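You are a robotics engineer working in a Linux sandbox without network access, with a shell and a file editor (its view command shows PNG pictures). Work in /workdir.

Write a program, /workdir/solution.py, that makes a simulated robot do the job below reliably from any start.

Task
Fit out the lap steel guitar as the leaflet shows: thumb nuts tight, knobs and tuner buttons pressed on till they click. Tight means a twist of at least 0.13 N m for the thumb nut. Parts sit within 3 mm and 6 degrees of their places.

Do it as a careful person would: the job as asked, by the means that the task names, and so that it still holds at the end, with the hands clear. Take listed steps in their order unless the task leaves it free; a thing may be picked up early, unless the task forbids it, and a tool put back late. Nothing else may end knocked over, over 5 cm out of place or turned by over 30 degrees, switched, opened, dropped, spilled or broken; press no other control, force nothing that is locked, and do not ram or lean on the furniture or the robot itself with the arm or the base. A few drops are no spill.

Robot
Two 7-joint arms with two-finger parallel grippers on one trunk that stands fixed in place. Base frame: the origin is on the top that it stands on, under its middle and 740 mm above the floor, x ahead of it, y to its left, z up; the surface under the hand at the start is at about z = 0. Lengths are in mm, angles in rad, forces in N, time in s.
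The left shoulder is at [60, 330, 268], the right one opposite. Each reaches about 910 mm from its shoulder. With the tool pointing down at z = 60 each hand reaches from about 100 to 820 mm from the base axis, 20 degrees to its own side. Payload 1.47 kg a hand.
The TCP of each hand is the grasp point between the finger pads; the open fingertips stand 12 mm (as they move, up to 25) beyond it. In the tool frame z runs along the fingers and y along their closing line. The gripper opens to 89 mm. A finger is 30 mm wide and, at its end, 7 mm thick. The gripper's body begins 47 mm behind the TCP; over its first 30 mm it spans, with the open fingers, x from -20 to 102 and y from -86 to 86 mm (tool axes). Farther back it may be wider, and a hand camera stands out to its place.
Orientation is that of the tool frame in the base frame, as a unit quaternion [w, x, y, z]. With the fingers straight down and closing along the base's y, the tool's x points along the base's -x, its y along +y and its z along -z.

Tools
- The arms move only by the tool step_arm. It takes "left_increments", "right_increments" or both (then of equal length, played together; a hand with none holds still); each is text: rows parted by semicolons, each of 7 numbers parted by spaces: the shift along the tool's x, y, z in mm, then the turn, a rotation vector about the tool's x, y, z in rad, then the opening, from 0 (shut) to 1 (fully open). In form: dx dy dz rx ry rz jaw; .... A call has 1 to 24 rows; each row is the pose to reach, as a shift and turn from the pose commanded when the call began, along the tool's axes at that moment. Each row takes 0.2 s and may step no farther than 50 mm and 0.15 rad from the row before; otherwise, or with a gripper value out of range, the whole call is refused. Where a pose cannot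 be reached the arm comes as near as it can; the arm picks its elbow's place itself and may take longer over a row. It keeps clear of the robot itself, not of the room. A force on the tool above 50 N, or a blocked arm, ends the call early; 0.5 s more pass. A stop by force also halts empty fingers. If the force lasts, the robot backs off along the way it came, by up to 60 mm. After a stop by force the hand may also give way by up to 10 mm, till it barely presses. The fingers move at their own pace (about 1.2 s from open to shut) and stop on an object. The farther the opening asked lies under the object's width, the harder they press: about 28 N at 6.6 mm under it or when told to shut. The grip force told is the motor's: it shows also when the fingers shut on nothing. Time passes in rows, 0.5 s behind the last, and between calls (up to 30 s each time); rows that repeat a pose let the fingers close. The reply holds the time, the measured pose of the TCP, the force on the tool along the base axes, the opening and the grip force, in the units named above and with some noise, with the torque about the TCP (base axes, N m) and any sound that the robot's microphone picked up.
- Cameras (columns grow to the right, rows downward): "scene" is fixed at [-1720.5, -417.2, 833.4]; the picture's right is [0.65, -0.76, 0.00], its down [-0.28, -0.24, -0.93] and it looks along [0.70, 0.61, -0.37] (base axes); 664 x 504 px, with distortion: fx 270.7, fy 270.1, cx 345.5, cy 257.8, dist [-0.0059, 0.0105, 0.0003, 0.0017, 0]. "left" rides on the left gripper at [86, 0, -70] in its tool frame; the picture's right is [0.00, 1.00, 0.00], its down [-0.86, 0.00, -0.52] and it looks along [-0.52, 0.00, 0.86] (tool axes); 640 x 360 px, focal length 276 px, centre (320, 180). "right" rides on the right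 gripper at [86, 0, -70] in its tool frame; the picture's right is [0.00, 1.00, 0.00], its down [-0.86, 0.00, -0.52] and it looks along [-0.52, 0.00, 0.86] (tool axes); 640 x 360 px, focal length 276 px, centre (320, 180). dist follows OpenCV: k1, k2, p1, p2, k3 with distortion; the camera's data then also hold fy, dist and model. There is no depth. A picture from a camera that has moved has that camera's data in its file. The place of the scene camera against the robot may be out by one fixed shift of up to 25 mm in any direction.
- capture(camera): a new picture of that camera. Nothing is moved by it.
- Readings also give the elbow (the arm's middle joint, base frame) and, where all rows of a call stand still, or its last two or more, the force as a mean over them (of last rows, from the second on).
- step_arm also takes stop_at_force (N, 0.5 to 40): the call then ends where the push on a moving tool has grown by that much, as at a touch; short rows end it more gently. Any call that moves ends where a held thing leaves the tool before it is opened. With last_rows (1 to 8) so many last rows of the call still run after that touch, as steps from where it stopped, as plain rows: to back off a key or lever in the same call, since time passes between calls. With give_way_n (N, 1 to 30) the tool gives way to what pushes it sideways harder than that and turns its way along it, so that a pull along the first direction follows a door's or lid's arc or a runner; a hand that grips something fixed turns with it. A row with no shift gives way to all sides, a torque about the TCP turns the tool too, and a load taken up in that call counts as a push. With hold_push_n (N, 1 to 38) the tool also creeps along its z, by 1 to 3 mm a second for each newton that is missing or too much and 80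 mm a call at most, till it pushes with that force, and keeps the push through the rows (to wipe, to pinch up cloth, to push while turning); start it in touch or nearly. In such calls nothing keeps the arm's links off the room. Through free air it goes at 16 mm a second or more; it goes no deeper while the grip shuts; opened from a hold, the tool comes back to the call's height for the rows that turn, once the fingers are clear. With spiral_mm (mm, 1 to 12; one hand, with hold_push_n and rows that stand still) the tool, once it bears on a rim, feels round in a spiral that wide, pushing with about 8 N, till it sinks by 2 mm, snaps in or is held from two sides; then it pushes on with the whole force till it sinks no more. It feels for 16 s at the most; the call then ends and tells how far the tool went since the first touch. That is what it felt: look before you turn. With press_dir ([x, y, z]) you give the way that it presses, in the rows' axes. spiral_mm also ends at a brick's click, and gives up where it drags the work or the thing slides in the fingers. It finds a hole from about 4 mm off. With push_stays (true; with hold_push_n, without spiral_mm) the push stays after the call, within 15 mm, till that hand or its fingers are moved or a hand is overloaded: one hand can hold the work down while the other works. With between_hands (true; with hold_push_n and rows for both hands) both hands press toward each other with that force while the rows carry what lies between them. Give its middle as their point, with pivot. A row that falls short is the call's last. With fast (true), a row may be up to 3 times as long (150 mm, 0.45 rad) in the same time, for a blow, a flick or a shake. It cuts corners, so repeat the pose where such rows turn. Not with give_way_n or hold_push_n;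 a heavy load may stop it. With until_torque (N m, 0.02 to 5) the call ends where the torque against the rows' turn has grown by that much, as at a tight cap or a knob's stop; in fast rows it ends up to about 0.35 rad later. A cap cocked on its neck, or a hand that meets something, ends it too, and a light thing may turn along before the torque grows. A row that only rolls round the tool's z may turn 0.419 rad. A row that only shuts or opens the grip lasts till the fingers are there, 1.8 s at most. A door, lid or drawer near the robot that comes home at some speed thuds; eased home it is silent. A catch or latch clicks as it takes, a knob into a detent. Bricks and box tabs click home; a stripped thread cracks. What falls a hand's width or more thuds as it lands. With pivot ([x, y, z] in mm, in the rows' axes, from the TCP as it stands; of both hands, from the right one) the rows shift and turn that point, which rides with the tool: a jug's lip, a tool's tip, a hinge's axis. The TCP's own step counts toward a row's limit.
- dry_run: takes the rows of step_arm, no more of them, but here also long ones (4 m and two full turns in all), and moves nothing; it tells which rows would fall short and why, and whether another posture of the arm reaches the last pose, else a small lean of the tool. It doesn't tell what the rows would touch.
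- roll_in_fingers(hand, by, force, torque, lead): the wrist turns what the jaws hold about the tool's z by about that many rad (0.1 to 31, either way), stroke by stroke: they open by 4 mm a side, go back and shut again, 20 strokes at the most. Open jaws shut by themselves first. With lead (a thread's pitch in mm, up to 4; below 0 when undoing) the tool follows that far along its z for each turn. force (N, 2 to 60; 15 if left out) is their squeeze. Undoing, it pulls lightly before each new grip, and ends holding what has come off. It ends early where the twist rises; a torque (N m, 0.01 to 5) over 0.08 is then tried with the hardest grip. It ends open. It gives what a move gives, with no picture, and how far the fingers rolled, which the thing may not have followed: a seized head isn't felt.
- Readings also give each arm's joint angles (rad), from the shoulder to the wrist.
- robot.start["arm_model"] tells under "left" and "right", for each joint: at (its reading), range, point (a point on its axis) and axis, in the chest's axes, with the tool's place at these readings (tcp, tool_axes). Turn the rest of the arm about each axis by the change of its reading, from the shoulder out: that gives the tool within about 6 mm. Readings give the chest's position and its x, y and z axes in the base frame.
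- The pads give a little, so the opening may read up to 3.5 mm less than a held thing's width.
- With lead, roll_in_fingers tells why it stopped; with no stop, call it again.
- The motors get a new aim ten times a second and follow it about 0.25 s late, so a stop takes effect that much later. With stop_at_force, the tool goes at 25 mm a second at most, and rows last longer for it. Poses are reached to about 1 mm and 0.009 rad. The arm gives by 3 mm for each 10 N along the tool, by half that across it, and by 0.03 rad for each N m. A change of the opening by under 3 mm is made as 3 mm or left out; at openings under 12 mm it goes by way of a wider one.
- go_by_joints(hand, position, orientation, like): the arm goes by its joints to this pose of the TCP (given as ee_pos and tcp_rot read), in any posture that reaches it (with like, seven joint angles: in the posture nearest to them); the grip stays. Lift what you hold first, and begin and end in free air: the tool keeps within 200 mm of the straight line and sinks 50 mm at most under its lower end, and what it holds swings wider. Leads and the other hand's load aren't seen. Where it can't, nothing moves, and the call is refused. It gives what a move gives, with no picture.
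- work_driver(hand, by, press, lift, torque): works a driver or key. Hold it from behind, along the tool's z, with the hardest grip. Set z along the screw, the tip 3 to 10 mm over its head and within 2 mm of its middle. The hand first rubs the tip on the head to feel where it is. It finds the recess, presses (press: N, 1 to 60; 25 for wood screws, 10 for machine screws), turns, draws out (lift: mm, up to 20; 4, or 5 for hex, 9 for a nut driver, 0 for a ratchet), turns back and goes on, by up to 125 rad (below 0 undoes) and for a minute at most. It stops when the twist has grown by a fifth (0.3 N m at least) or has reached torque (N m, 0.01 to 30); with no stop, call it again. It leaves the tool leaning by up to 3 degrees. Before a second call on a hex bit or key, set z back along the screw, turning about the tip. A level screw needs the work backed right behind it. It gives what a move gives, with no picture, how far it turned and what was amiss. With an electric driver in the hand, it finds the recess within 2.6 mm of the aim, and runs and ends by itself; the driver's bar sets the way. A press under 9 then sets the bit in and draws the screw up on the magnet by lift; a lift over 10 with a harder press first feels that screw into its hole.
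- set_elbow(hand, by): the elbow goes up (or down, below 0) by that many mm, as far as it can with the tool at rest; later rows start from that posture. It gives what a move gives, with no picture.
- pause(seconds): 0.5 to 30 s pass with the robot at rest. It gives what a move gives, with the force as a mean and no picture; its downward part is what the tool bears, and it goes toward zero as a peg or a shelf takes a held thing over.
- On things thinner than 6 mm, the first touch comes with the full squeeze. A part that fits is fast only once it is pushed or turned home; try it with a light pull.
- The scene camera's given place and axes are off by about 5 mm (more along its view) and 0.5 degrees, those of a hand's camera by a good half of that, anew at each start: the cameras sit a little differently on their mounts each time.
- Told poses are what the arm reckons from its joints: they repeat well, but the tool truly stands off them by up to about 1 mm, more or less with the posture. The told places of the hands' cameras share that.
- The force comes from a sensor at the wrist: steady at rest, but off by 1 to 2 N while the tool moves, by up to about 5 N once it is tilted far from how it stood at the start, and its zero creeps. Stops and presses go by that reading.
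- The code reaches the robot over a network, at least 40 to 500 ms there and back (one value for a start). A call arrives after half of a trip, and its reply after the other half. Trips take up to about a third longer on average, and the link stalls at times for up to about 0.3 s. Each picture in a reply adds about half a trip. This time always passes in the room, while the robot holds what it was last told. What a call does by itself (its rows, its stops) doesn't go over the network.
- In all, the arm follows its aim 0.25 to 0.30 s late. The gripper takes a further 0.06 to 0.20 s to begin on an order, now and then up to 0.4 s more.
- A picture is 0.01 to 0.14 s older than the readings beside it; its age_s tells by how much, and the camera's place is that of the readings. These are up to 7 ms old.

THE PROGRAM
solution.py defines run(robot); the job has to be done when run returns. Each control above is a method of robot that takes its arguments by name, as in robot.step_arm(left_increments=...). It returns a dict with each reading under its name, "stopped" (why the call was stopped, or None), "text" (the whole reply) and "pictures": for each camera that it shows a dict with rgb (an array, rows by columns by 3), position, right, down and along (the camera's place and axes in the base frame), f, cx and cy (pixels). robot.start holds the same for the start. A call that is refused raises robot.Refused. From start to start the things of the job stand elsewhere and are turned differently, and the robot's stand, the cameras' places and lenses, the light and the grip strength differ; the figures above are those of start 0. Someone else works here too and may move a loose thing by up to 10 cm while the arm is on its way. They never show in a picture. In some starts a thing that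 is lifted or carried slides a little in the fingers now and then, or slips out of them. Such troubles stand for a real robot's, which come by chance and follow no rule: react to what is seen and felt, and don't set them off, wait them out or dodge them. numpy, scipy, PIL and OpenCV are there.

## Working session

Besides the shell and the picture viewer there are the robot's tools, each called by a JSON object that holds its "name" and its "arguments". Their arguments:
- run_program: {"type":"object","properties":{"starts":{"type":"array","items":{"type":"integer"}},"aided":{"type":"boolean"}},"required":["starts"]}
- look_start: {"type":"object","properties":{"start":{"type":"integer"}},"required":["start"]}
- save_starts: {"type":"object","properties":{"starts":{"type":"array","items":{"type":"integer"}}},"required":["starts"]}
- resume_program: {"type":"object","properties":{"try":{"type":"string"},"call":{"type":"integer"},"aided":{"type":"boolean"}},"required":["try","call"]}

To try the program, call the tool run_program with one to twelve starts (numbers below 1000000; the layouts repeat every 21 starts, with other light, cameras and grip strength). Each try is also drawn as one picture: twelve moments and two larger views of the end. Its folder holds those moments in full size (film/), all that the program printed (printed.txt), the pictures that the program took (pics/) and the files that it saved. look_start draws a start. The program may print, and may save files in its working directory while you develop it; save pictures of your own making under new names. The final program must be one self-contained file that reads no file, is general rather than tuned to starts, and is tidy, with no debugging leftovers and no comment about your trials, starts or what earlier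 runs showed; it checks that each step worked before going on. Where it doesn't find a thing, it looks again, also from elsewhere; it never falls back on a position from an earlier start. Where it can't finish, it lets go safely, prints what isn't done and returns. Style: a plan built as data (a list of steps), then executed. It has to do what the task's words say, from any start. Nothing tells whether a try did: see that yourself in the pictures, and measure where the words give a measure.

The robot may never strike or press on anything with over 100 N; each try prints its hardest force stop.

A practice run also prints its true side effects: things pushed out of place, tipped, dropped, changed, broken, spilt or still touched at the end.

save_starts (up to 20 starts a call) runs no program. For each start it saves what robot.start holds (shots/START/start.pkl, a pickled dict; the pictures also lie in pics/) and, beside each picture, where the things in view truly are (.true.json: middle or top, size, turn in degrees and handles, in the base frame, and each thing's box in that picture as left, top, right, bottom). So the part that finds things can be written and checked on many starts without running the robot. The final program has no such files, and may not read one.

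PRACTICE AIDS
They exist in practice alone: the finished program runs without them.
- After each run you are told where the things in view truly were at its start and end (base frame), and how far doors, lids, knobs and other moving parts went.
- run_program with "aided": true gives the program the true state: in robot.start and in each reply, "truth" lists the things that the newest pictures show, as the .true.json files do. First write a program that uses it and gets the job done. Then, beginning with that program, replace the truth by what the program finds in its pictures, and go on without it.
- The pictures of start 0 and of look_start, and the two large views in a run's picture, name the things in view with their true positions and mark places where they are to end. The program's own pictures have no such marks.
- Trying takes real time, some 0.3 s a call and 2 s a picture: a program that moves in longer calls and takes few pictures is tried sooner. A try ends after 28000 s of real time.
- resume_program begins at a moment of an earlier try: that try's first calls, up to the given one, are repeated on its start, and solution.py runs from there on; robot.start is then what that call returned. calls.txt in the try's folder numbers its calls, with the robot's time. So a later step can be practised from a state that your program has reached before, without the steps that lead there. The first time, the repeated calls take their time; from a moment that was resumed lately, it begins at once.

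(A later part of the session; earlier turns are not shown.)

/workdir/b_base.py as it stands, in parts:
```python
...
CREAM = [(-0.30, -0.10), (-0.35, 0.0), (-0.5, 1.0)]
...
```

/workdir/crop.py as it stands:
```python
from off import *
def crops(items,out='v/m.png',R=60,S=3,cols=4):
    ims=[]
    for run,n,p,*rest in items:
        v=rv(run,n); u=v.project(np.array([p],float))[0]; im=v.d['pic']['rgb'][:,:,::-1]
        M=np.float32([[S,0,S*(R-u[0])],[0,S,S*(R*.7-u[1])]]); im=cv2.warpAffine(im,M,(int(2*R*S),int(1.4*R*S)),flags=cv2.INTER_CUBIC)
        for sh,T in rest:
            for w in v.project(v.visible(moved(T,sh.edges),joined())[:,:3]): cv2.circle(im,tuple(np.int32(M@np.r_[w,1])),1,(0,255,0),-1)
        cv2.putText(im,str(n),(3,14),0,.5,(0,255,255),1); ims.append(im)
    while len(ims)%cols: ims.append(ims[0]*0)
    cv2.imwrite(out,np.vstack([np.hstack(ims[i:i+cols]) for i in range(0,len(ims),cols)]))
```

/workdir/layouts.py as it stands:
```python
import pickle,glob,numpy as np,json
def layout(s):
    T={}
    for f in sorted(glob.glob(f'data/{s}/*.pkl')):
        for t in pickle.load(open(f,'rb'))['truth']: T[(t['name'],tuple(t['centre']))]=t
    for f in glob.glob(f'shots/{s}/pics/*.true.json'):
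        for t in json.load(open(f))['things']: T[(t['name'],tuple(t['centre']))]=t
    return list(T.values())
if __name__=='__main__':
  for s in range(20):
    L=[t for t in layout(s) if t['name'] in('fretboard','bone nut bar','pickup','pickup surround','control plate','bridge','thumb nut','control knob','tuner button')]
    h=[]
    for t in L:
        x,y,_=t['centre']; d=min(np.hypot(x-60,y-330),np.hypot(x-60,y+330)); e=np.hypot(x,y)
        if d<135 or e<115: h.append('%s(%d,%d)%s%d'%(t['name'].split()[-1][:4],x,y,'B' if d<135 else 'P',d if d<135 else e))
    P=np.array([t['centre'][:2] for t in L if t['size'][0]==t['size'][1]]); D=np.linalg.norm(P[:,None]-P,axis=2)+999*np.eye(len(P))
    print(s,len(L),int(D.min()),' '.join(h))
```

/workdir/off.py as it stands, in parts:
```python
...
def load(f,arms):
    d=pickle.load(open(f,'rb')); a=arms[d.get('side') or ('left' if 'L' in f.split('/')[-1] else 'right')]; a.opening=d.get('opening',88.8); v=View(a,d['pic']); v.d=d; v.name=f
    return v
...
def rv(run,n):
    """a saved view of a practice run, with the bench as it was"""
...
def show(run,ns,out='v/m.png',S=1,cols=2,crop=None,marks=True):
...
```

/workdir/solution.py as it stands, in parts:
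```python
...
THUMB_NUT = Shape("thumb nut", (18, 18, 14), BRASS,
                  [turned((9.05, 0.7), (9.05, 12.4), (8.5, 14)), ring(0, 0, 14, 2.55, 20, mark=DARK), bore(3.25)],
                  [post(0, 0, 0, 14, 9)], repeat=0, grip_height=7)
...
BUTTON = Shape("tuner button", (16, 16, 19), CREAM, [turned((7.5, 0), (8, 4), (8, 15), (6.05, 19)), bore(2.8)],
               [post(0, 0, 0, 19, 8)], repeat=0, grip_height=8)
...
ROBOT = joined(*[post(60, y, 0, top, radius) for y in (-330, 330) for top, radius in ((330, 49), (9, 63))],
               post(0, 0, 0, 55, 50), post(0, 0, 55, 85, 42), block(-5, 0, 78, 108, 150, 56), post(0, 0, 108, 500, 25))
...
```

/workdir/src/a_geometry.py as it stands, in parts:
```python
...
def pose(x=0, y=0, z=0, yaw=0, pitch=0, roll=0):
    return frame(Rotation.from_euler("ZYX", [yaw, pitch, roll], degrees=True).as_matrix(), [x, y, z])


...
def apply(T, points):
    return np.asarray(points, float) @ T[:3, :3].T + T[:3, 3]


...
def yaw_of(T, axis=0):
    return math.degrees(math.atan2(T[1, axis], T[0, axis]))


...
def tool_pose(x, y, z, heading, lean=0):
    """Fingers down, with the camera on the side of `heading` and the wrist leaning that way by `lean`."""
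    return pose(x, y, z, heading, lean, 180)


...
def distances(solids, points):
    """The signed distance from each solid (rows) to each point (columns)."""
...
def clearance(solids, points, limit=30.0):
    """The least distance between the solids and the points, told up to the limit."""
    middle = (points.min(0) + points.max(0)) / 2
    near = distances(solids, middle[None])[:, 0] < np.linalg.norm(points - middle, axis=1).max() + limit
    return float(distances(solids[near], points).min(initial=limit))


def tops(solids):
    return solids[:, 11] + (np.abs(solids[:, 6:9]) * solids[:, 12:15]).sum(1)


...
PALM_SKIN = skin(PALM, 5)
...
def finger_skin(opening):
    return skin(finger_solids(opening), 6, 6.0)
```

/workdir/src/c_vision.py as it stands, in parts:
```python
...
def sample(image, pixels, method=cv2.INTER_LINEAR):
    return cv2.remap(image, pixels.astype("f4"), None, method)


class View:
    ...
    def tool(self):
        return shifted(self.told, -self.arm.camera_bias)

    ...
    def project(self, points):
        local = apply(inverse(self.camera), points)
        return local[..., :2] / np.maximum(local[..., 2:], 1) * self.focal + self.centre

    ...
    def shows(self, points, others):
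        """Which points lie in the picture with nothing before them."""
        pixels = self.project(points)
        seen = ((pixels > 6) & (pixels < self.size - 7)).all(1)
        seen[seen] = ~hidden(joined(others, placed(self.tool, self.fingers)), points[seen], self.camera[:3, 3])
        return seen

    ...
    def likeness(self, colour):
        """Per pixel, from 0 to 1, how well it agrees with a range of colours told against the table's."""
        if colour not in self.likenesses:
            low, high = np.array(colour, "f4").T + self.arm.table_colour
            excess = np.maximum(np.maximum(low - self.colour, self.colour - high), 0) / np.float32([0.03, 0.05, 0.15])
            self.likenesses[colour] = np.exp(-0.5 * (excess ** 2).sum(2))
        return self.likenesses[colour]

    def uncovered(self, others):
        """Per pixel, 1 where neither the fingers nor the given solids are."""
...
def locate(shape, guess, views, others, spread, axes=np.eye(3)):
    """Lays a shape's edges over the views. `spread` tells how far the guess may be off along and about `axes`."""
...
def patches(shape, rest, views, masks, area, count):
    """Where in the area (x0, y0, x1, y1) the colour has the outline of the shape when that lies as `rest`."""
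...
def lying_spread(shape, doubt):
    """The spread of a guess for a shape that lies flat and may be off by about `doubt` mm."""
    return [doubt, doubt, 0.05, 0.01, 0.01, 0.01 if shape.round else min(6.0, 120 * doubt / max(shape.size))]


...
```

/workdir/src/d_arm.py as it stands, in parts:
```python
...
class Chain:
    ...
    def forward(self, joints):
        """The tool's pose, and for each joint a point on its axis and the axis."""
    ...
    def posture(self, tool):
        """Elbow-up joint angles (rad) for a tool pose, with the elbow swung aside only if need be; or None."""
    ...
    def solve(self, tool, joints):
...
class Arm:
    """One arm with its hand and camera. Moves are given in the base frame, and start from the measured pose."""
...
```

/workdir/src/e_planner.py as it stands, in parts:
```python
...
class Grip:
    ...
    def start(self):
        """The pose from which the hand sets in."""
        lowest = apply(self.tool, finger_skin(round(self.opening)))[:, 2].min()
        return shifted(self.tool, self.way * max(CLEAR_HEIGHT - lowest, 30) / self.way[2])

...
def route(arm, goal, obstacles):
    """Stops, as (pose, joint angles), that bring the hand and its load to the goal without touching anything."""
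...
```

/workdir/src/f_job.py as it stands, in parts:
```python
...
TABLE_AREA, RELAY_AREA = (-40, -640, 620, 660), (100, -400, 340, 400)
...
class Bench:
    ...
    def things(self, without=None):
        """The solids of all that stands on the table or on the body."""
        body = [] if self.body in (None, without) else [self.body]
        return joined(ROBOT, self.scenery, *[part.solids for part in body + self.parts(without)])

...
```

View /workdir/v/m.png

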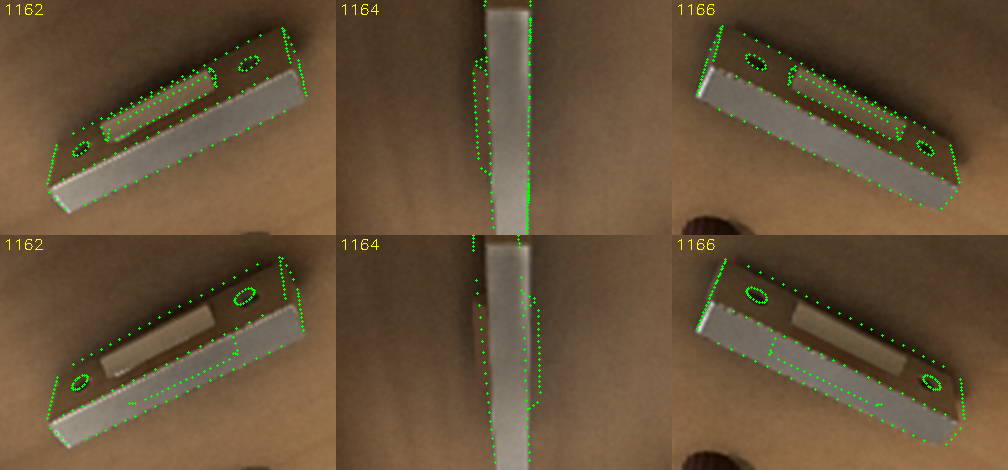

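```bash
cd /workdir && python3 - <<'E'
from off import *
show('029_start18',[169,179,646,650],S=0.8)
for n in (160,167,169,172):
    v=rv('029_start18',n); print(n,v.tool[:3,3],yaw_of(v.tool),[(t['centre']) for t in v.d['truth'] if t['name']=='thumb nut'],[p.pose[:3,3] for p in v.b.loose if p.shape is THUMB_NUT])
E
awk '{n=substr($0,2,3)+0} n>=600 && n<=630' runs/029_start18/printed.txt | grep -vE "in_place|follow_body|see body|press \(" | sed -E 's/\(cpu [0-9.]+\)//; s/^\[ *([0-9]+) +([0-9]+)\.[0-9]\] +/\1 /; s/ ; .*//; s/-0\.0/0/g' | cut -c1-170
```

```text
160 [ 321.85 -332.97  103.37] 0.2387483046800366 [[264.0, -411.0, 7.0]] [array([  26.04, -184.88,    0.04]), array([ 264.08, -410.1 ,    0.04])]
167 [ 322.73 -332.52  108.29] 0.2697836171350283 [[264.0, -411.0, 7.0]] [array([  26.04, -184.88,    0.04]), array([ 264.08, -410.1 ,    0.04])]
169 [ 263.96 -410.57  100.34] -60.05362009477709 [[264.0, -411.0, 7.0]] [array([  26.04, -184.88,    0.04]), array([ 264.08, -410.1 ,    0.04])]
172 [ 278.03 -418.68  128.34] -29.903285711022214 [[27.0, -185.0, 7.0], [264.0, -411.0, 7.0]] [array([  26.04, -184.88,    0.04])]
608 ~ step_arm heard: snap
611 carry_out the tuner button at (-28, 321) on the body True  ======== real 994 s 
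611 choose left tuner button at (29.6 247.2 0 y0.0 t0.0) tool (20.3 231.2 30.6 y-120.0 t155.0) lean 25 w 16 open 32 RELAY 1 
616 find tuner button 1 (29.6 247.0 0.0 y0.0 t0.0) 0.79(f0.79 s0.93 c0.93) err[-0.4 -0.  -0.5] tilt 0
620 find tuner button 1 (29.4 247.0 0 y0.0 t0.0) 0.67(f0.67 s0.90 c0.92) err[-0.6  0.  -0.5] tilt 0
622 take True opening 16.1 
623 see tuner button fit 0.85 share 0.72 d [-0.35 -0.19  0.07] [ 0.03 -0.31 04] err[ 0.1 -0.   0.4] tilt 0
624 see tuner button fit 0.84 share 0.72 d [-0.17 04  0.15] [ 0.03 -0.12 04] err[0.2 0.2 0. ] tilt 0
629 lower gap 04 at (29.6 247.2 0 y0.0 t0.0) off [-0.2  0. ] F [ 0.1 -0.1  0.8] 
```

View /workdir/v/m.png

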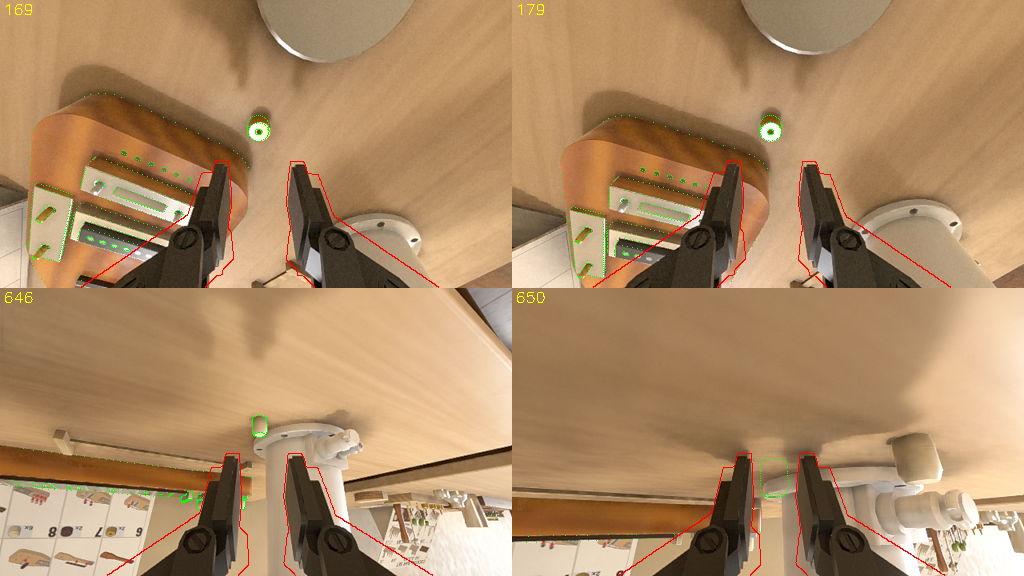

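```bash
cd /workdir && awk '{n=substr($0,2,3)+0} n>=436 && n<=820 || /^Trouble/' runs/029_start7/printed.txt | grep -E "choose|Trouble|take|  ~ |lower|carry_out|get_ready" | grep -v "heard: snap" | sed -E 's/\(cpu [0-9.]+\)//; s/^\[ *([0-9]+) +([0-9]+)\.[0-9]\] +/\1 /; s/ ; .*//; s/-0\.0/0/g; s/tuner button/B/g; s/ y[-0-9.]+ t0.0\)/)/' | cut -c1-130; ls runs/029_start7; sed -n 630,640p runs/029_start7/calls.txt | cut -c1-300
```

```text
440 carry_out the B at (28, 321) on the body True  ======== real 806 s 
440 choose left B at (36.4 215.9 0) tool (29.0 208.5 30.6 y-135.0 t155.0) lean 25 w 16 open 32 RELAY 1 
441 get_ready False  shunned 1 
441 choose left B at (46.7 88.0 0.0) tool (59.1 95.1 30.1 y30.0 t145.0) lean 35 w 16 open 32 RELAY 1 
449 ~ step_arm left hand out of reach, approached as far as the arm can: row 1 (row 1: the arm would meet the robot's body; short 
449 ! take a pose was out of reach
Trouble with the B at (28, 285) on the body: a pose was out of reach.
450 ~ step_arm left hand out of reach, approached as far as the arm can: row 1 (row 1: the arm would meet the robot's body; short 
457 lower gap 01 at (125.0 100.0 0.0) off [0.35 0.27] F [-0.7  0.6  0.7] 
468 choose left B at (125.4 100.0 0.0) tool (125.4 100.0 33.0 y-81.8 t180.0) lean 0 w 16 open 32  
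474 get_ready False  shunned 2 
474 choose left B at (125.3 99.8 0.0) tool (125.3 99.8 33.0 y-75.0 t180.0) lean 0 w 16 open 32  
482 take True opening 15.7 
488 lower gap 0.08 at (350.5 289.8 49.1) off [ 0.69 -0.27] F [-0.8 -0.1  0.6] 
501 carry_out the B at (28, 285) on the body True  ======== real 884 s 
501 choose left B at (36.4 215.9 0) tool (29.0 208.5 30.6 y-135.0 t155.0) lean 25 w 16 open 32 RELAY 1 
502 get_ready False  shunned 1 
502 choose left B at (69.2 224.5 0) tool (76.3 212.1 30.1 y-60.0 t145.0) lean 35 w 16 open 25 RELAY 1 
510 take False opening 24.8 
520 choose left B at (36.7 215.4 -0.1) tool (22.4 215.4 30.0 y180.0 t145.0) lean 35 w 16 open 32 RELAY 1 
525 ~ dry_run left hand would fall short: row 9, 10 (row 9: the arm would meet the robot's body; short by 11.0 mm and 0.0 rad; no 
525 get_ready False  shunned 2 
525 choose left B at (69.1 225.0 0) tool (74.4 211.7 30.1 y-68.0 t145.0) lean 35 w 16 open 32 RELAY 1 
525 get_ready False  shunned 3 
525 choose left B at (34.3 216.0 -0.1) tool (39.6 206.8 30.6 y-60.0 t155.0) lean 25 w 16 open 25 RELAY 1 
526 get_ready False  shunned 4 
526 choose left B at (69.1 225.0 0) tool (82.3 219.4 30.1 y-23.0 t145.0) lean 35 w 16 open 25 RELAY 1 
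526 get_ready False  shunned 5 
526 choose left B at (34.3 216.0 -0.1) tool (21.9 208.8 30.0 y-150.0 t145.0) lean 35 w 16 open 32 RELAY 1 
535 take True opening 15.7 
Trouble with the B at (-28, 357) on the body: there is no clear way for the hand.
542 lower gap -0.20 at (34.3 216.0 -0.1) off [ 0.01 09] F [-0.7 -0.3 -0.3] 
551 choose left B at (68.0 224.3 0) tool (54.7 219.0 30.0 y-158.0 t145.0) lean 35 w 16 open 32 RELAY 1 
556 ~ dry_run left hand would fall short: row 9, 10 (row 9: the arm would meet the robot's body; short by 6.0 mm and 0.0 rad; no c
556 get_ready False  shunned 7 
556 choose left B at (68.8 224.4 0) tool (75.1 216.0 30.6 y-53.0 t155.0) lean 25 w 16 open 25 RELAY 1 
557 get_ready False  shunned 8 
557 choose left B at (68.8 224.4 0) tool (83.0 222.4 30.0 y-8.0 t145.0) lean 35 w 16 open 32 RELAY 1 
558 get_ready False  shunned 9 
558 choose left B at (34.6 215.8 0.0) tool (28.7 207.0 30.7 y-123.7 t155.0) lean 25 w 16 open 32 RELAY 1 
566 take True opening 15.7 
Trouble with the B at (-28, 357) on the body: there is no clear way for the hand.
573 lower gap -0.20 at (34.6 215.8 0.0) off [-0.12 -0.31] F [-0.4 -0.3  0.1] 
584 choose left B at (68.5 224.3 0) tool (69.8 213.9 30.6 y-83.0 t155.0) lean 25 w 16 open 25 RELAY 1 
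596 take True opening 15.7 
602 lower gap 0.21 at (125.0 100.0 0.0) off [ 0.25 02] F [-1.1  0.5  0.9] 
604 choose left B at (125.2 100.0 0.0) tool (125.2 100.0 33.0 y-75.2 t180.0) lean 0 w 16 open 32  
613 take True opening 15.7 
619 lower gap 0.08 at (294.4 362.2 49.0) off [ 0.24 -0.28] F [-0.3  0.1  0. ] 
631 carry_out the B at (-28, 357) on the body True  ======== real 1066 s 
631 choose left B at (34.7 214.7 0) tool (28.0 206.5 30.6 y-129.3 t155.0) lean 25 w 16 open 32 RELAY 1 
632 get_ready False  shunned 1 
632 choose left B at (34.7 214.7 0) tool (40.8 206.1 30.6 y-54.3 t155.0) lean 25 w 16 open 32 RELAY 1 
637 ! take the fingers met something on the way down
Trouble with the B at (-28, 321) on the body: the fingers met something on the way down.
645 choose left B at (33.9 215.1 0) tool (19.7 213.7 30.1 y-174.3 t145.0) lean 35 w 16 open 32 RELAY 1 
648 get_ready False  shunned 2 
648 choose left B at (34.0 215.4 0.0) tool (19.6 215.4 30.1 y180.0 t145.0) lean 35 w 16 open 32 RELAY 1 
652 ~ dry_run left hand would fall short: row 9, 10 (row 9: the arm would meet the robot's body; short by 10.0 mm and 0.0 rad; no 
652 get_ready False  shunned 3 
652 choose left B at (33.6 215.6 0.0) tool (46.0 208.4 30.1 y-30.0 t145.0) lean 35 w 16 open 32 RELAY 1 
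652 get_ready False  shunned 4 
652 choose left B at (33.6 215.6 0.0) tool (21.2 208.4 30.1 y-150.0 t145.0) lean 35 w 16 open 32 RELAY 1 
660 take True opening 15.7 
Trouble with the B at (-28, 321) on the body: there is no clear way for the hand.
667 lower gap 00 at (33.6 215.6 0.0) off [07  0.33] F [-0.1 -0.3  0.7] 
676 choose left B at (33.6 215.9 0.0) tool (39.8 203.0 30.1 y-64.3 t145.0) lean 35 w 16 open 32 RELAY 1 
685 ! take the fingers met something on the way down
Trouble with the B at (-28, 321) on the body: the fingers met something on the way down.
694 choose left B at (33.5 216.0 0.0) tool (19.7 212.4 30.1 y-165.4 t145.0) lean 35 w 16 open 32 RELAY 1 
703 take True opening 16.1 
Trouble with the B at (-28, 321) on the body: there is no clear way for the hand.
710 lower gap 0.10 at (33.5 216.0 0.0) off [-0.45 -0.32] F [ 0.1 -0.1  0.1] 
719 choose left B at (33.3 216.0 0.0) tool (44.2 206.7 30.1 y-40.3 t145.0) lean 35 w 16 open 32 RELAY 1 
731 take True opening 15.7 
737 lower gap 01 at (150.0 100.0 0.0) off [ 0.1  -0.33] F [-1.2  0.4  0.5] 
739 choose left B at (150.1 99.7 0.0) tool (150.1 99.7 33.0 y-75.0 t180.0) lean 0 w 16 open 32  
748 take True opening 15.7 
754 lower gap 08 at (294.4 326.2 48.9) off [0.14 0.09] F [-0.5 -0.2  0.9] 
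765 carry_out the B at (-28, 321) on the body True  ======== real 1242 s 
781 choose left B at (29.2 174.9 0.0) tool (24.2 170.8 32.1 y-140.5 t165.0) lean 15 w 16 open 32 RELAY 1 
786 get_ready False  shunned 0 
786 choose left B at (28.8 174.4 0.0) tool (24.3 169.8 32.1 y-135.0 t165.0) lean 15 w 16 open 32 RELAY 1 
794 take True opening 15.7 
Trouble with the B at (-28, 285) on the body: there is no clear way for the hand.
801 lower gap 02 at (28.8 174.4 0.0) off [ 0.2  -0.21] F [-0.5 -0.6  0.1] 
815 choose left B at (29.1 174.5 0) tool (38.8 170.3 30.6 y-23.6 t155.0) lean 25 w 16 open 32 RELAY 1 
calls.txt
film
film.png
pics
printed.txt
solution.py
v005.pkl
v007.pkl
v009.pkl
v011.pkl
v015.pkl
v017.pkl
v019.pkl
v021.pkl
v023.pkl
v025.pkl
v027.pkl
v030.pkl
v032.pkl
v034.pkl
v036.pkl
v038.pkl
v040.pkl
v042.pkl
v045.pkl
v047.pkl
v049.pkl
v051.pkl
v054.pkl
v058.pkl
v062.pkl
v070.pkl
v073.pkl
v077.pkl
v081.pkl
v088.pkl
v091.pkl
v095.pkl
v099.pkl
v106.pkl
v109.pkl
v113.pkl
v117.pkl
v124.pkl
v127.pkl
v131.pkl
v135.pkl
v142.pkl
v145.pkl
v149.pkl
v152.pkl
v162.pkl
v166.pkl
v170.pkl
v179.pkl
v188.pkl
v190.pkl
v194.pkl
v197.pkl
v207.pkl
v211.pkl
v215.pkl
v224.pkl
v233.pkl
v236.pkl
v240.pkl
v243.pkl
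v253.pkl
v257.pkl
v261.pkl
v270.pkl
v279.pkl
v282.pkl
v286.pkl
v290.pkl
v298.pkl
v309.pkl
v312.pkl
v316.pkl
v319.pkl
v323.pkl
v326.pkl
v336.pkl
v340.pkl
v344.pkl
v353.pkl
v363.pkl
v368.pkl
v372.pkl
v376.pkl
v384.pkl
v394.pkl
v397.pkl
v401.pkl
v404.pkl
v414.pkl
v418.pkl
v422.pkl
v430.pkl
v440.pkl
v443.pkl
v447.pkl
v451.pkl
v462.pkl
v464.pkl
v468.pkl
v474.pkl
v476.pkl
v480.pkl
v484.pkl
v491.pkl
v501.pkl
v505.pkl
v509.pkl
v513.pkl
v515.pkl
v520.pkl
v523.pkl
v529.pkl
v533.pkl
v536.pkl
v537.pkl
v547.pkl
v549.pkl
v551.pkl
v554.pkl
v560.pkl
v564.pkl
v567.pkl
v568.pkl
v580.pkl
v582.pkl
v584.pkl
v590.pkl
v594.pkl
v597.pkl
v607.pkl
v611.pkl
v615.pkl
v622.pkl
v631.pkl
v634.pkl
v641.pkl
v643.pkl
v645.pkl
v648.pkl
v650.pkl
v654.pkl
v658.pkl
v661.pkl
v662.pkl
v672.pkl
v674.pkl
v676.pkl
v682.pkl
v690.pkl
v692.pkl
v694.pkl
v697.pkl
v701.pkl
v704.pkl
v705.pkl
v715.pkl
v717.pkl
v719.pkl
v725.pkl
v729.pkl
v732.pkl
v742.pkl
v746.pkl
v750.pkl
v757.pkl
v765.pkl
v767.pkl
v769.pkl
v771.pkl
v773.pkl
v775.pkl
v779.pkl
v781.pkl
v786.pkl
v788.pkl
v792.pkl
v795.pkl
v796.pkl
v809.pkl
v813.pkl
v815.pkl
v818.pkl
v822.pkl
v825.pkl
v835.pkl
v839.pkl
v843.pkl
v849.pkl
v858.pkl
v860.pkl
v862.pkl
v866.pkl
630 1215.3 s step_arm
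631 1215.4 s capture
632 1217.4 s step_arm
633 1221.0 s go_by_joints
634 1221.1 s capture
635 1222.2 s step_arm
636 1222.4 s dry_run
637 1226.4 s step_arm
638 1227.8 s step_arm
639 1229.5 s step_arm
640 1230.9 s go_by_joints
```

```bash
cd /workdir && cat x_guard.py t_guard2.py; ls runs/027*
```

```text
import re as _re
def _guard(self):
    L, R = self.arms; self.clear_out(); out = []
    rng = np.random.default_rng(int(L.joints.sum()*1000) % 1000 + int(R.robot.start['left_ee_pos'][0]))
    arm = R if R.robot.start['left_ee_pos'][0] < 360 else L
    print('arm', arm.side)
    S = arm.chain.shoulder; raw = arm.robot.r
    for az in (-40, 0, 30, 60, 90, 115):
        az = az * arm.chain.sign
        u = np.array([math.cos(math.radians(az)), math.sin(math.radians(az))])
        T = tool_pose(*(S[:2] + 230 * u), 170, az)
        try:
            for stop in route(arm, T, joined(ROBOT, TABLE)): arm.go(*stop)
        except Trouble as e: _log('no', e); continue
        for i in range(70):
            rel = rng.uniform(-130, 130) if i % 3 else rng.choice([0, 90, -90]); lean = rng.choice([0, 10, 15, 20, 25, 30, 35, -10, -20, 45]); z = rng.choice([25, 32, 45, 70, 110]); op = rng.choice([0, 32, 45, 88.8])
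            ds = np.linspace(200, 68, 23)
            poses = [tool_pose(*(S[:2] + 200 * u), z + 40, az + rel, lean)] + [tool_pose(*(S[:2] + d * u), z, az + rel, lean) for d in ds]
            jaw, arm.jaw = arm.jaw, op
            t0 = _tm.time(); r = raw.dry_run(**arm.rows(poses)); arm.jaw = jaw
            out.append(dict(side=arm.side, az=az, rel=rel, lean=lean, z=z, op=op, ds=ds, text=r['text'], dt=_tm.time() - t0, opening=arm.opening))
            if _tm.time() - _S['t0'] > 900: break
        _pk.dump(out, open('guard.pkl', 'wb')); _log(az, len(out), _tm.time() - _S['t0'])
        arm.set_jaw([32, 88.8, 0][len(out) // 70 % 3])
Job.work = _guard
from t_guard import *
rows=[]
for d in B:
    if d['why']!='body': continue
    T=d['T']; ch=CH[d['side']]; w=np.linalg.norm(apply(T,[0,0,-247])-ch.shoulder)
    if w<200: continue
    col=ROBOT[np.abs(ROBOT[:,10]-ch.shoulder[1])<20]
    F=finger_solids(d['opening']); out=[]
    for sol in (F[[0,3]],F[[1,4]],F[[2,5]],PALM[:1],PALM[1:2],PALM[2:3],PALM[3:5]):
        out.append(clearance(col[:1],apply(T,skin(sol,8,3)),200))
    fl=clearance(col[1:],apply(T,skin(F,8,3)),200)
    rows.append((d['side'][0],d['az']*ch.sign,d['rel']*ch.sign,d['lean'],d['z'],d['opening'],d['d'],np.array(out+[fl]).round(),w))
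print(len(rows))
for x in sorted(rows,key=lambda x:(round(abs(x[2])/45),x[1]))[::3]: print('%s az %3d rel %4d lean %3d z %3d op %2d d %3d'%x[:7],x[7],'%d'%x[8])
pickle.dump(rows,open('/tmp/g.pkl','wb'))
runs/027_start0:
calls.txt
film
film.png
guard.pkl
pics
printed.txt
solution.py

runs/027_start3:
calls.txt
film
film.png
guard.pkl
pics
printed.txt
solution.py
```

```bash
cd /workdir && cat > t.py <<'E'
from off import *
import types
rob=types.SimpleNamespace(start=pickle.load(open('shots/7/start.pkl','rb'))); arm=Arm(rob,'left')
def rep(tag,x,y,z,h,lean,op):
    T=tool_pose(x,y,z,h,lean); q=arm.chain.posture(T); P=arm.chain.forward(q)[1]
    col=ROBOT[2:3]; f=apply(T,finger_skin(op)); p=apply(T,PALM_SKIN)
    d=distances(col,p)[0]
    print(tag,'az %.0f h %d'%(math.degrees(math.atan2(y-330,x-60)),h),'fing %.0f palm %.0f'%(clearance(col,f,99),d.min()),PALM_SKIN[d.argmin()],'flange %.0f'%clearance(ROBOT[3:4],f,99),'rest %.0f'%clearance(ROBOT[4:],np.vstack([f,p]),99),'wrist %.0f'%np.linalg.norm(P[5]-P[0]),q)
for a in [('BAD 11',22.4,215.4,30,180,35,32),('BAD 6',54.7,219,30,-158,35,32),('BAD 10',19.6,215.4,30,180,35,32),('BAD 7',-46.2,290.3,30,135,35,25),('BAD 12',-36.4,270.4,30.7,-90,25,25),('BAD 10',-48.5,287.7,30,150,35,25),('BAD(closed)7',59.1,95.1,30,30,35,16),
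 ('ok',21.9,208.8,30,-150,35,32),('ok',28.7,207,30.7,-124,25,32),('ok',69.8,213.9,30.6,-83,25,25),('ok',76.3,212.1,30,-60,35,25),('ok',19.7,212.4,30,-165,35,32),('ok',44.2,206.7,30,-40,35,32),('ok',-38.8,270.1,30.7,-105,25,25),('ok',-40.6,276.9,30.7,-151,25,32),('ok',20.3,231.2,30.6,-120,25,32),('ok',9.3,235.6,30,-150,35,25),('met',40.8,206.1,30.6,-54,25,32),('met',39.8,203,30,-64,35,32)]: rep(*a)
print(arm.chain.low,arm.chain.high)
print(arm.chain.forward(np.zeros(7))[1], arm.chain.forward(np.zeros(7))[2])
E
python3 t.py; grep -A12 -E "^\[(632|676) " runs/029_start7/printed.txt | cut -c1-200 | head -40
```

```text
BAD 11 az -108 h 180 fing 25 palm 30 [-27.49  47.49 -47.  ] flange 30 rest 97 wrist 151 [ 2.48 -0.35  0.    3.1  -0.45  0.94 -0.29]
BAD 6 az -93 h -158 fing 25 palm 25 [-27.49  47.49 -47.  ] flange 20 rest 99 wrist 152 [ 2.19 -0.35  0.    3.1  -0.39  0.96 -0.25]
BAD 10 az -109 h 180 fing 27 palm 32 [-27.49  47.49 -47.  ] flange 31 rest 98 wrist 154 [ 2.49 -0.34  0.    3.09 -0.44  0.94 -0.29]
BAD 7 az -160 h 135 fing 26 palm 27 [-27.49  47.49 -47.  ] flange 25 rest 99 wrist 153 [-2.94 -0.34  0.    3.09 -0.39  0.96 -0.26]
BAD 12 az -148 h -90 fing 28 palm 24 [-27.49 -47.49 -47.  ] flange 22 rest 82 wrist 144 [ 1.4  -0.9   1.1   3.13  1.02  1.34 -0.13]
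BAD 10 az -159 h 150 fing 35 palm 40 [-27.49  47.49 -47.  ] flange 24 rest 99 wrist 173 [-2.82 -0.28 -0.3   3.03 -0.41  0.99 -0.13]
BAD(closed)7 az -90 h 30 fing 99 palm 104 [  18.83  -50.31 -165.  ] flange 99 rest 31 wrist 163 [ 1.22 -0.26  0.    3.06  1.26  0.64  0.59]
ok az -107 h -150 fing 43 palm 56 [-27.49  47.49 -47.  ] flange 31 rest 83 wrist 189 [ 2.22 -0.21  0.    2.97 -0.27  0.96 -0.17]
ok az -104 h -124 fing 49 palm 57 [-58.  18. -85.] flange 35 rest 40 wrist 160 [ 1.95 -0.39  0.    3.07 -0.12  0.89 -0.12]
ok az -85 h -83 fing 44 palm 51 [-58.   0. -85.] flange 30 rest 47 wrist 153 [ 1.47 -0.42  0.    3.09  0.01  0.9   0.01]
ok az -82 h -60 fing 38 palm 64 [-31.  -25.5 -47. ] flange 26 rest 75 wrist 194 [ 1.25 -0.19  0.    2.96  0.14  0.98  0.09]
ok az -109 h -165 fing 41 palm 43 [-27.49  47.49 -47.  ] flange 30 rest 87 wrist 173 [ 2.36 -0.26  0.    3.03 -0.36  0.95 -0.23]
ok az -97 h -40 fing 41 palm 43 [-27.49 -47.49 -47.  ] flange 30 rest 84 wrist 172 [ 1.23 -0.26  0.    3.03  0.37  0.95  0.23]
ok az -149 h -105 fing 35 palm 36 [-27.49 -47.49 -47.  ] flange 22 rest 93 wrist 145 [ 1.77 -0.59  0.7   3.12  0.66  1.04 -0.02]
ok az -152 h -151 fing 42 palm 48 [-58.   0. -85.] flange 28 rest 99 wrist 150 [ 2.65 -0.44  0.    3.1   0.01  0.91  0.01]
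ok az -112 h -120 fing 32 palm 40 [-58.  18. -85.] flange 19 rest 58 wrist 143 [ 1.8  -0.49  0.3   3.13  0.14  0.93 -0.17]
ok az -118 h -150 fing 25 palm 47 [-27.49  47.49 -47.  ] flange 15 rest 99 wrist 177 [ 2.35 -0.25  0.    3.01 -0.19  0.98 -0.12]
met az -99 h -54 fing 43 palm 44 [-27.49 -47.49 -47.  ] flange 30 rest 70 wrist 145 [ 1.43 -0.45  0.    3.12  0.26  0.88  0.28]
met az -99 h -64 fing 45 palm 64 [-27.49 -47.49 -47.  ] flange 32 rest 52 wrist 196 [ 1.44 -0.18  0.    2.95  0.23  0.97  0.14]
[-3.05 -2.02 -3.05 -0.05 -3.05 -1.66 -3.05] [3.05 2.06 3.05 3.16 3.05 3.11 3.05]
[[  59.9   330.2   268.2 ]
 [  59.9   330.2   268.2 ]
 [  59.86  330.22  561.25]
 [ 112.38  330.19  561.23]
 [  34.85  330.2   903.77]
 [  34.85  330.2   903.77]
 [ -41.1   330.21 1000.73]] [[ 0.  0. -1.]
 [ 0.  1.  0.]
 [ 0. -0. -1.]
 [ 0.  1.  0.]
 [-0. -0. -1.]
 [ 0.  1. -0.]
 [ 0. -0. -1.]]
[632 1217.4]   get_ready False  shunned 1 
[632 1217.4]   choose left tuner button at (34.7 214.7 -0.0 y5.7 t0.0) tool (40.8 206.1 30.6 y-54.3 t155.0) lean 25 w 16 open 32 RELAY 1 
[634 1221.0]     find tuner button 1 (34.6 215.6 -0.0 y5.7 t0.0) 0.80(f0.80 s0.93 c0.85) err[ 0.6 -0.4 -0.5] tilt 0 ; (29.6 176.4 -0.0 y-0.0 t0.0) 0.77(f0.77 s0.94 c0.73) err[ 0.6  0.4 -0.5] tilt 0
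[637 1226.4]   ! take the fingers met something on the way down
Trouble with the tuner button at (-28, 321) on the body: the fingers met something on the way down.
[645 1237.2]   candidates tuner button 3 views: (33.8 215.2 0.0 y5.7 t0.6) ev0.89(f0.73 s2.71 c0.95) err[-0.1 -0.8 -0.5] tilt 0 ; (28.9 174.5 0.1 y-3.5 t0.0) ev0.86(f0.70 s2.88 c0.97) err[-0.1 -0.5 -0
[645 1237.2]   add tuner button (33.9 215.1 -0.0 y5.7 t0.0) loose 
[645 1237.2]   choose left tuner button at (33.9 215.1 -0.0 y5.7 t0.0) tool (19.7 213.7 30.1 y-174.3 t145.0) lean 35 w 16 open 32 RELAY 1 
[648 1250.1]     find tuner button 1 (29.0 174.7 0.0 y0.0 t0.0) 0.76(f0.76 s0.90 c1.00) err[ 0.  -0.3 -0.5] tilt 0 ; (34.0 215.4 0.0 y0.0 t0.0) 0.71(f0.71 s0.90 c1.00) err[-0.  -0.6 -0.5] tilt 0
[648 1250.1]   get_ready False  shunned 2 
[648 1250.1]   choose left tuner button at (34.0 215.4 0.0 y0.0 t0.0) tool (19.6 215.4 30.1 y180.0 t145.0) lean 35 w 16 open 32 RELAY 1 
[650 1251.7]     find tuner button 1 (33.6 215.6 0.0 y0.0 t0.0) 0.73(f0.73 s0.92 c1.00) err[-0.4 -0.4 -0.5] tilt 0 ; (28.7 174.8 0.0 y-0.0 t0.0) 0.71(f0.71 s0.92 c1.00) err[-0.3 -0.2 -0.5] tilt 0
[652 1252.9]   ~ dry_run left hand would fall short: row 9, 10 (row 9: the arm would meet the robot's body; short by 10.0 mm and 0.0 rad; no clear posture reaches the last pose from here; it does with
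[652 1252.9]   get_ready False  shunned 3 
--
[676 1289.5]   candidates tuner button 3 views: (33.4 215.8 0.5 y-4.3 t0.6) ev0.96(f0.76 s2.70 c0.96) err[-0.5 -1.2 -0.1] tilt 0 ; (29.0 174.5 0.7 y8.5 t0.7) ev0.87(f0.70 s2.93 c0.98) err[-0.1 -0.5  0
[676 1289.5]   add tuner button (33.6 215.9 0.0 y-4.3 t0.0) loose 
[676 1289.5]   choose left tuner button at (33.6 215.9 0.0 y-4.3 t0.0) tool (39.8 203.0 30.1 y-64.3 t145.0) lean 35 w 16 open 32 RELAY 1 
[682 1307.0]     find tuner button 1 (33.9 216.0 0.0 y-4.3 t0.0) 0.77(f0.77 s0.92 c0.79) err[-0.1 -1.  -0.5] tilt 0
[685 1313.0]   ! take the fingers met something on the way down
Trouble with the tuner button at (-28, 321) on the body: the fingers met something on the way down.
[694 1325.1]   candidates tuner button 3 views: (33.4 216.0 0.3 y-0.4 t0.3) ev1.00(f0.77 s2.71 c0.96) err[-0.5 -1.1 -0.2] tilt 0 ; (28.9 174.7 0.6 y6.1 t0.6) ev0.81(f0.68 s2.90 c0.98) err[-0.1 -0.4  0
[694 1325.1]   add tuner button (33.5 216.0 0.0 y-0.4 t0.0) loose 
[694 1325.1]   choose left tuner button at (33.5 216.0 0.0 y-0.4 t0.0) tool (19.7 212.4 30.1 y-165.4 t145.0) lean 35 w 16 open 32 RELAY 1 
[697 1339.1]     find tuner button 1 (33.4 215.9 0.0 y-0.4 t0.0) 0.80(f0.80 s0.92 c1.00) err[-0.6 -1.1 -0.5] tilt 0 ; (28.9 174.4 0.0 y0.0 t0.0) 0.67(f0.67 s0.92 c1.00) err[-0.1 -0.6 -0.5] tilt 0
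[701 1345.8]     find tuner button 1 (32.7 215.7 -0.0 y0.0 t0.0) 0.83(f0.83 s0.84 c0.98) err[-1.3 -1.3 -0.5] tilt 0 ; (27.9 174.4 -0.0 y0.0 t0.0) 0.68(f0.68 s0.87 c0.97) err[-1.1 -0.6 -0.5] tilt 0
[703 1349.5]   take True opening 16.1 
[704 1349.5]     see tuner button fit 0.74 share 0.65 d [-0.26 -0.23  0.09] [ 0.   -0.83 -0.01] err[-0.9 -0.6 -0.4] tilt 0
Trouble with the tuner button at (-28, 321) on the body: there is no clear way for the hand.
[705 1349.5]     see tuner button fit 0.74 share 0.66 d [-0.1  -0.05  0.1 ] [ 0.   -0.26 -0.  ] err[-0.6 -0.7 -0.6] tilt 0
```

```bash
cd /workdir && cat > t.py <<'E'
from crop import *
def tri(obs):
    A=np.zeros((3,3));b=np.zeros(3)
    for v,u in obs:
        C=v.camera; d=C[:3,:3]@np.r_[(np.array(u)-v.centre)/v.focal,1]; d/=np.linalg.norm(d); M=np.eye(3)-np.outer(d,d); A+=M; b+=M@C[:3,3]
    return np.linalg.solve(A,b)
a,b=rv('029_start18',646),rv('029_start18',650)
print(tri([(a,(440,190)),(b,(572,282))]))
ns=[5,7,9,11,15,17,19,21,38,40,42,45]
crops([('029_start7',n,(29,175,10)) for n in (5,7,9,11,36,38,40,42)],R=50,S=2.4,cols=4)
for n in (5,7,9,11,36,38,40,42):
    v=rv('029_start7',n); print(n,v.arm.side,v.tool[:3,3],v.project(np.array([[29,175,10.]])),v.shows(np.array([[29,175,10.]]),ROBOT))
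E
python3 t.py; grep -E "find tuner" runs/029_start7/printed.txt | head -2 | cut -c1-700
```

```text
[-31.42 315.6   31.41]
5 left [290.2 449.6 230. ] [[507.13 316.72]] [ True]
7 left [290.   299.62 229.75] [[405.41 316.83]] [False]
9 left [290.2  149.4  229.96] [[301.9 317.7]] [False]
11 left [289.75  -0.27 230.4 ] [[199.29 317.63]] [False]
36 left [349.96 520.33 209.64] [[392.1  353.14]] [False]
38 left [339.75 369.73 199.98] [[558.75 302.86]] [ True]
40 left [329.87 220.08 200.5 ] [[259.69 326.94]] [False]
42 left [299.93  70.13 200.06] [[331.36 305.08]] [False]
[ 34   48.1]     find tuner button 8 (45.8 88.3 0.0 y0.0 t0.0) 0.72(f0.72 s3.73 c0.91) err[ 19.8 -90.7  -0.5] tilt 0 ; (121.7 76.6 0.0 y0.0 t0.0) 0.71(f0.71 s6.64 c0.90) err[  -1.3 -129.4   -0.5] tilt 0 ; (122.6 206.1 -0.0 y0.0 t0.0) 0.69(f0.69 s5.25 c0.98) err[-0.4  0.1 -0.5] tilt 0 ; (68.2 225.1 -0.0 y-0.0 t0.0) 0.64(f0.64 s3.75 c0.97) err[-0.8  0.1 -0.5] tilt 0 ; (34.8 216.8 -0.0 y-0.0 t0.0) 0.61(f0.61 s3.54 c0.97) err[-0.2 -0.2 -0.5] tilt 0
[ 51   84.6]     find tuner button 16 
```

View /workdir/v/m.png

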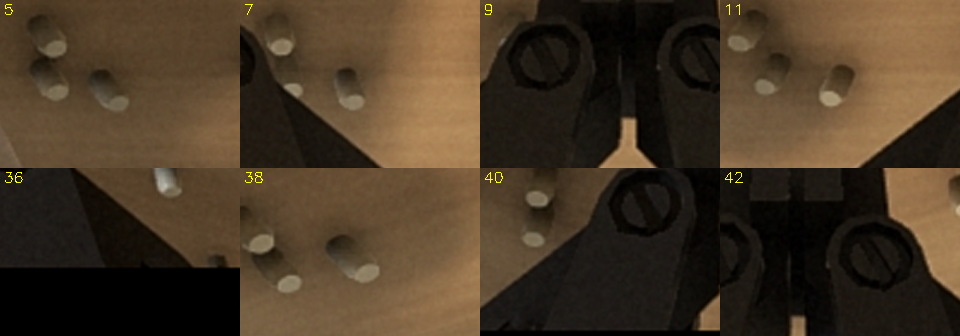

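```bash
cd /workdir && cat > t.py <<'E'
from off import *
V=[rv('029_start7',n) for n in (5,7,9,11,15,17,19,21,36,38,40,42,45,47,49,51)]
b=rv('029_start7',54).b
for v in V: v.arm.mount=rv('029_start7',42 if v.arm.side=='left' else 51).arm.mount; v.arm.table_colour=rv('029_start7',42 if v.arm.side=='left' else 51).arm.table_colour; v.arm.camera_bias=rv('029_start7',42 if v.arm.side=='left' else 51).arm.camera_bias
others=b.things()
masks=[v.uncovered(others[tops(others)>4]) for v in V]
for g in patches(BUTTON,pose(),V,masks,TABLE_AREA,14):
    s=locate(BUTTON,g,V,others,lying_spread(BUTTON,2.2)); s=locate(BUTTON,s.pose,V,others,lying_spread(BUTTON,1.5)); print(g[:2,3],s.pose[:2,3],'%.2f f%.2f s%.2f c%.2f'%(s.score,s.fit,s.share,s.colour))
s=locate(BUTTON,pose(29,175),V,others,lying_spread(BUTTON,1.5)); print(s.pose[:2,3],'%.2f f%.2f s%.2f c%.2f'%(s.score,s.fit,s.share,s.colour))
for v in V:
    u=v.project(np.array([[29,175,19.]])); 
    if (u>0).all() and (u<v.size).all(): print(u, sample(v.colour,u[None])[0]-v.arm.table_colour, sample(v.uncovered(others),u[None]), sample(v.likeness(CREAM),u[None]))
show('029_start7',[11,7],S=0.9)
E
python3 t.py
```

```text
[ -32.5 -332.5] [ -26.51 -337.4 ] 0.30 f0.30 s1.23 c1.00
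[-32.5 335. ] [-33.53 341.04] 0.25 f0.25 s0.86 c1.00
[ -29.5 -323.5] [ -23.09 -321.44] 0.25 f0.25 s2.42 c0.90
[  -2.5 -317.5] [  -0.74 -315.94] 0.41 f0.41 s0.86 c0.95
[-26.5 327.5] [-25.96 328.09] 0.31 f0.31 s1.66 c0.99
[ -4.  318.5] [ -4.36 323.64] 0.00 f0.00 s0.00 c0.00
[-32.5 -49. ] [-27.4  -50.13] 0.17 f0.17 s0.66 c0.97
[ 26. 179.] [ 25.3  178.92] 0.67 f0.67 s3.82 c0.97
[ -20.5 -325. ] [ -18.55 -322.32] 0.25 f0.25 s1.42 c0.92
[ -11.5 -322. ] [  -3.94 -317.33] 0.31 f0.31 s0.98 c0.94
[ 429.5 -160. ] [ 430.91 -163.52] 0.27 f0.27 s3.20 c0.89
[ -32.5 -632.5] [ -31.55 -635.03] 0.06 f0.06 s2.16 c0.86
[-13.  321.5] [-11.05 329.76] 0.30 f0.30 s0.73 c1.00
[501.5 590. ] [503.7  585.89] 0.21 f0.21 s0.95 c0.82
[ 25.46 178.82] 0.67 f0.67 s3.82 c0.96
[[509.49 322.88]] [[-0.14 -0.09  0.2 ]] [[1.]] [[1.]]
[[405.63 322.81]] [[-0.14 -0.13  0.4 ]] [[0.]] [[1.]]
[[300.79 323.15]] [[-0.16 -0.18 -1.47]] [[0.]] [[0.]]
[[196.74 322.62]] [[-0.16 -0.13  0.61]] [[0.]] [[1.]]
[[ 94.08 319.56]] [[-0.16 -0.11  0.25]] [[1.]] [[1.]]
[[198.22 320.11]] [[-0.16 -0.11  0.23]] [[0.]] [[1.]]
[[393.21 358.35]] [[-0.05 -0.02 -1.41]] [[0.]] [[0.]]
[[564.52 308.43]] [[-0.13 -0.11  0.37]] [[1.]] [[1.]]
[[258.46 332.67]] [[-0.16 -0.29 -0.87]] [[0.]] [[0.05]]
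[[331.57 310.54]] [[-0.11 -0.16 -1.25]] [[0.]] [[0.]]
[[ 39.76 233.43]] [[-0.16 -0.14  0.38]] [[1.]] [[1.]]
```

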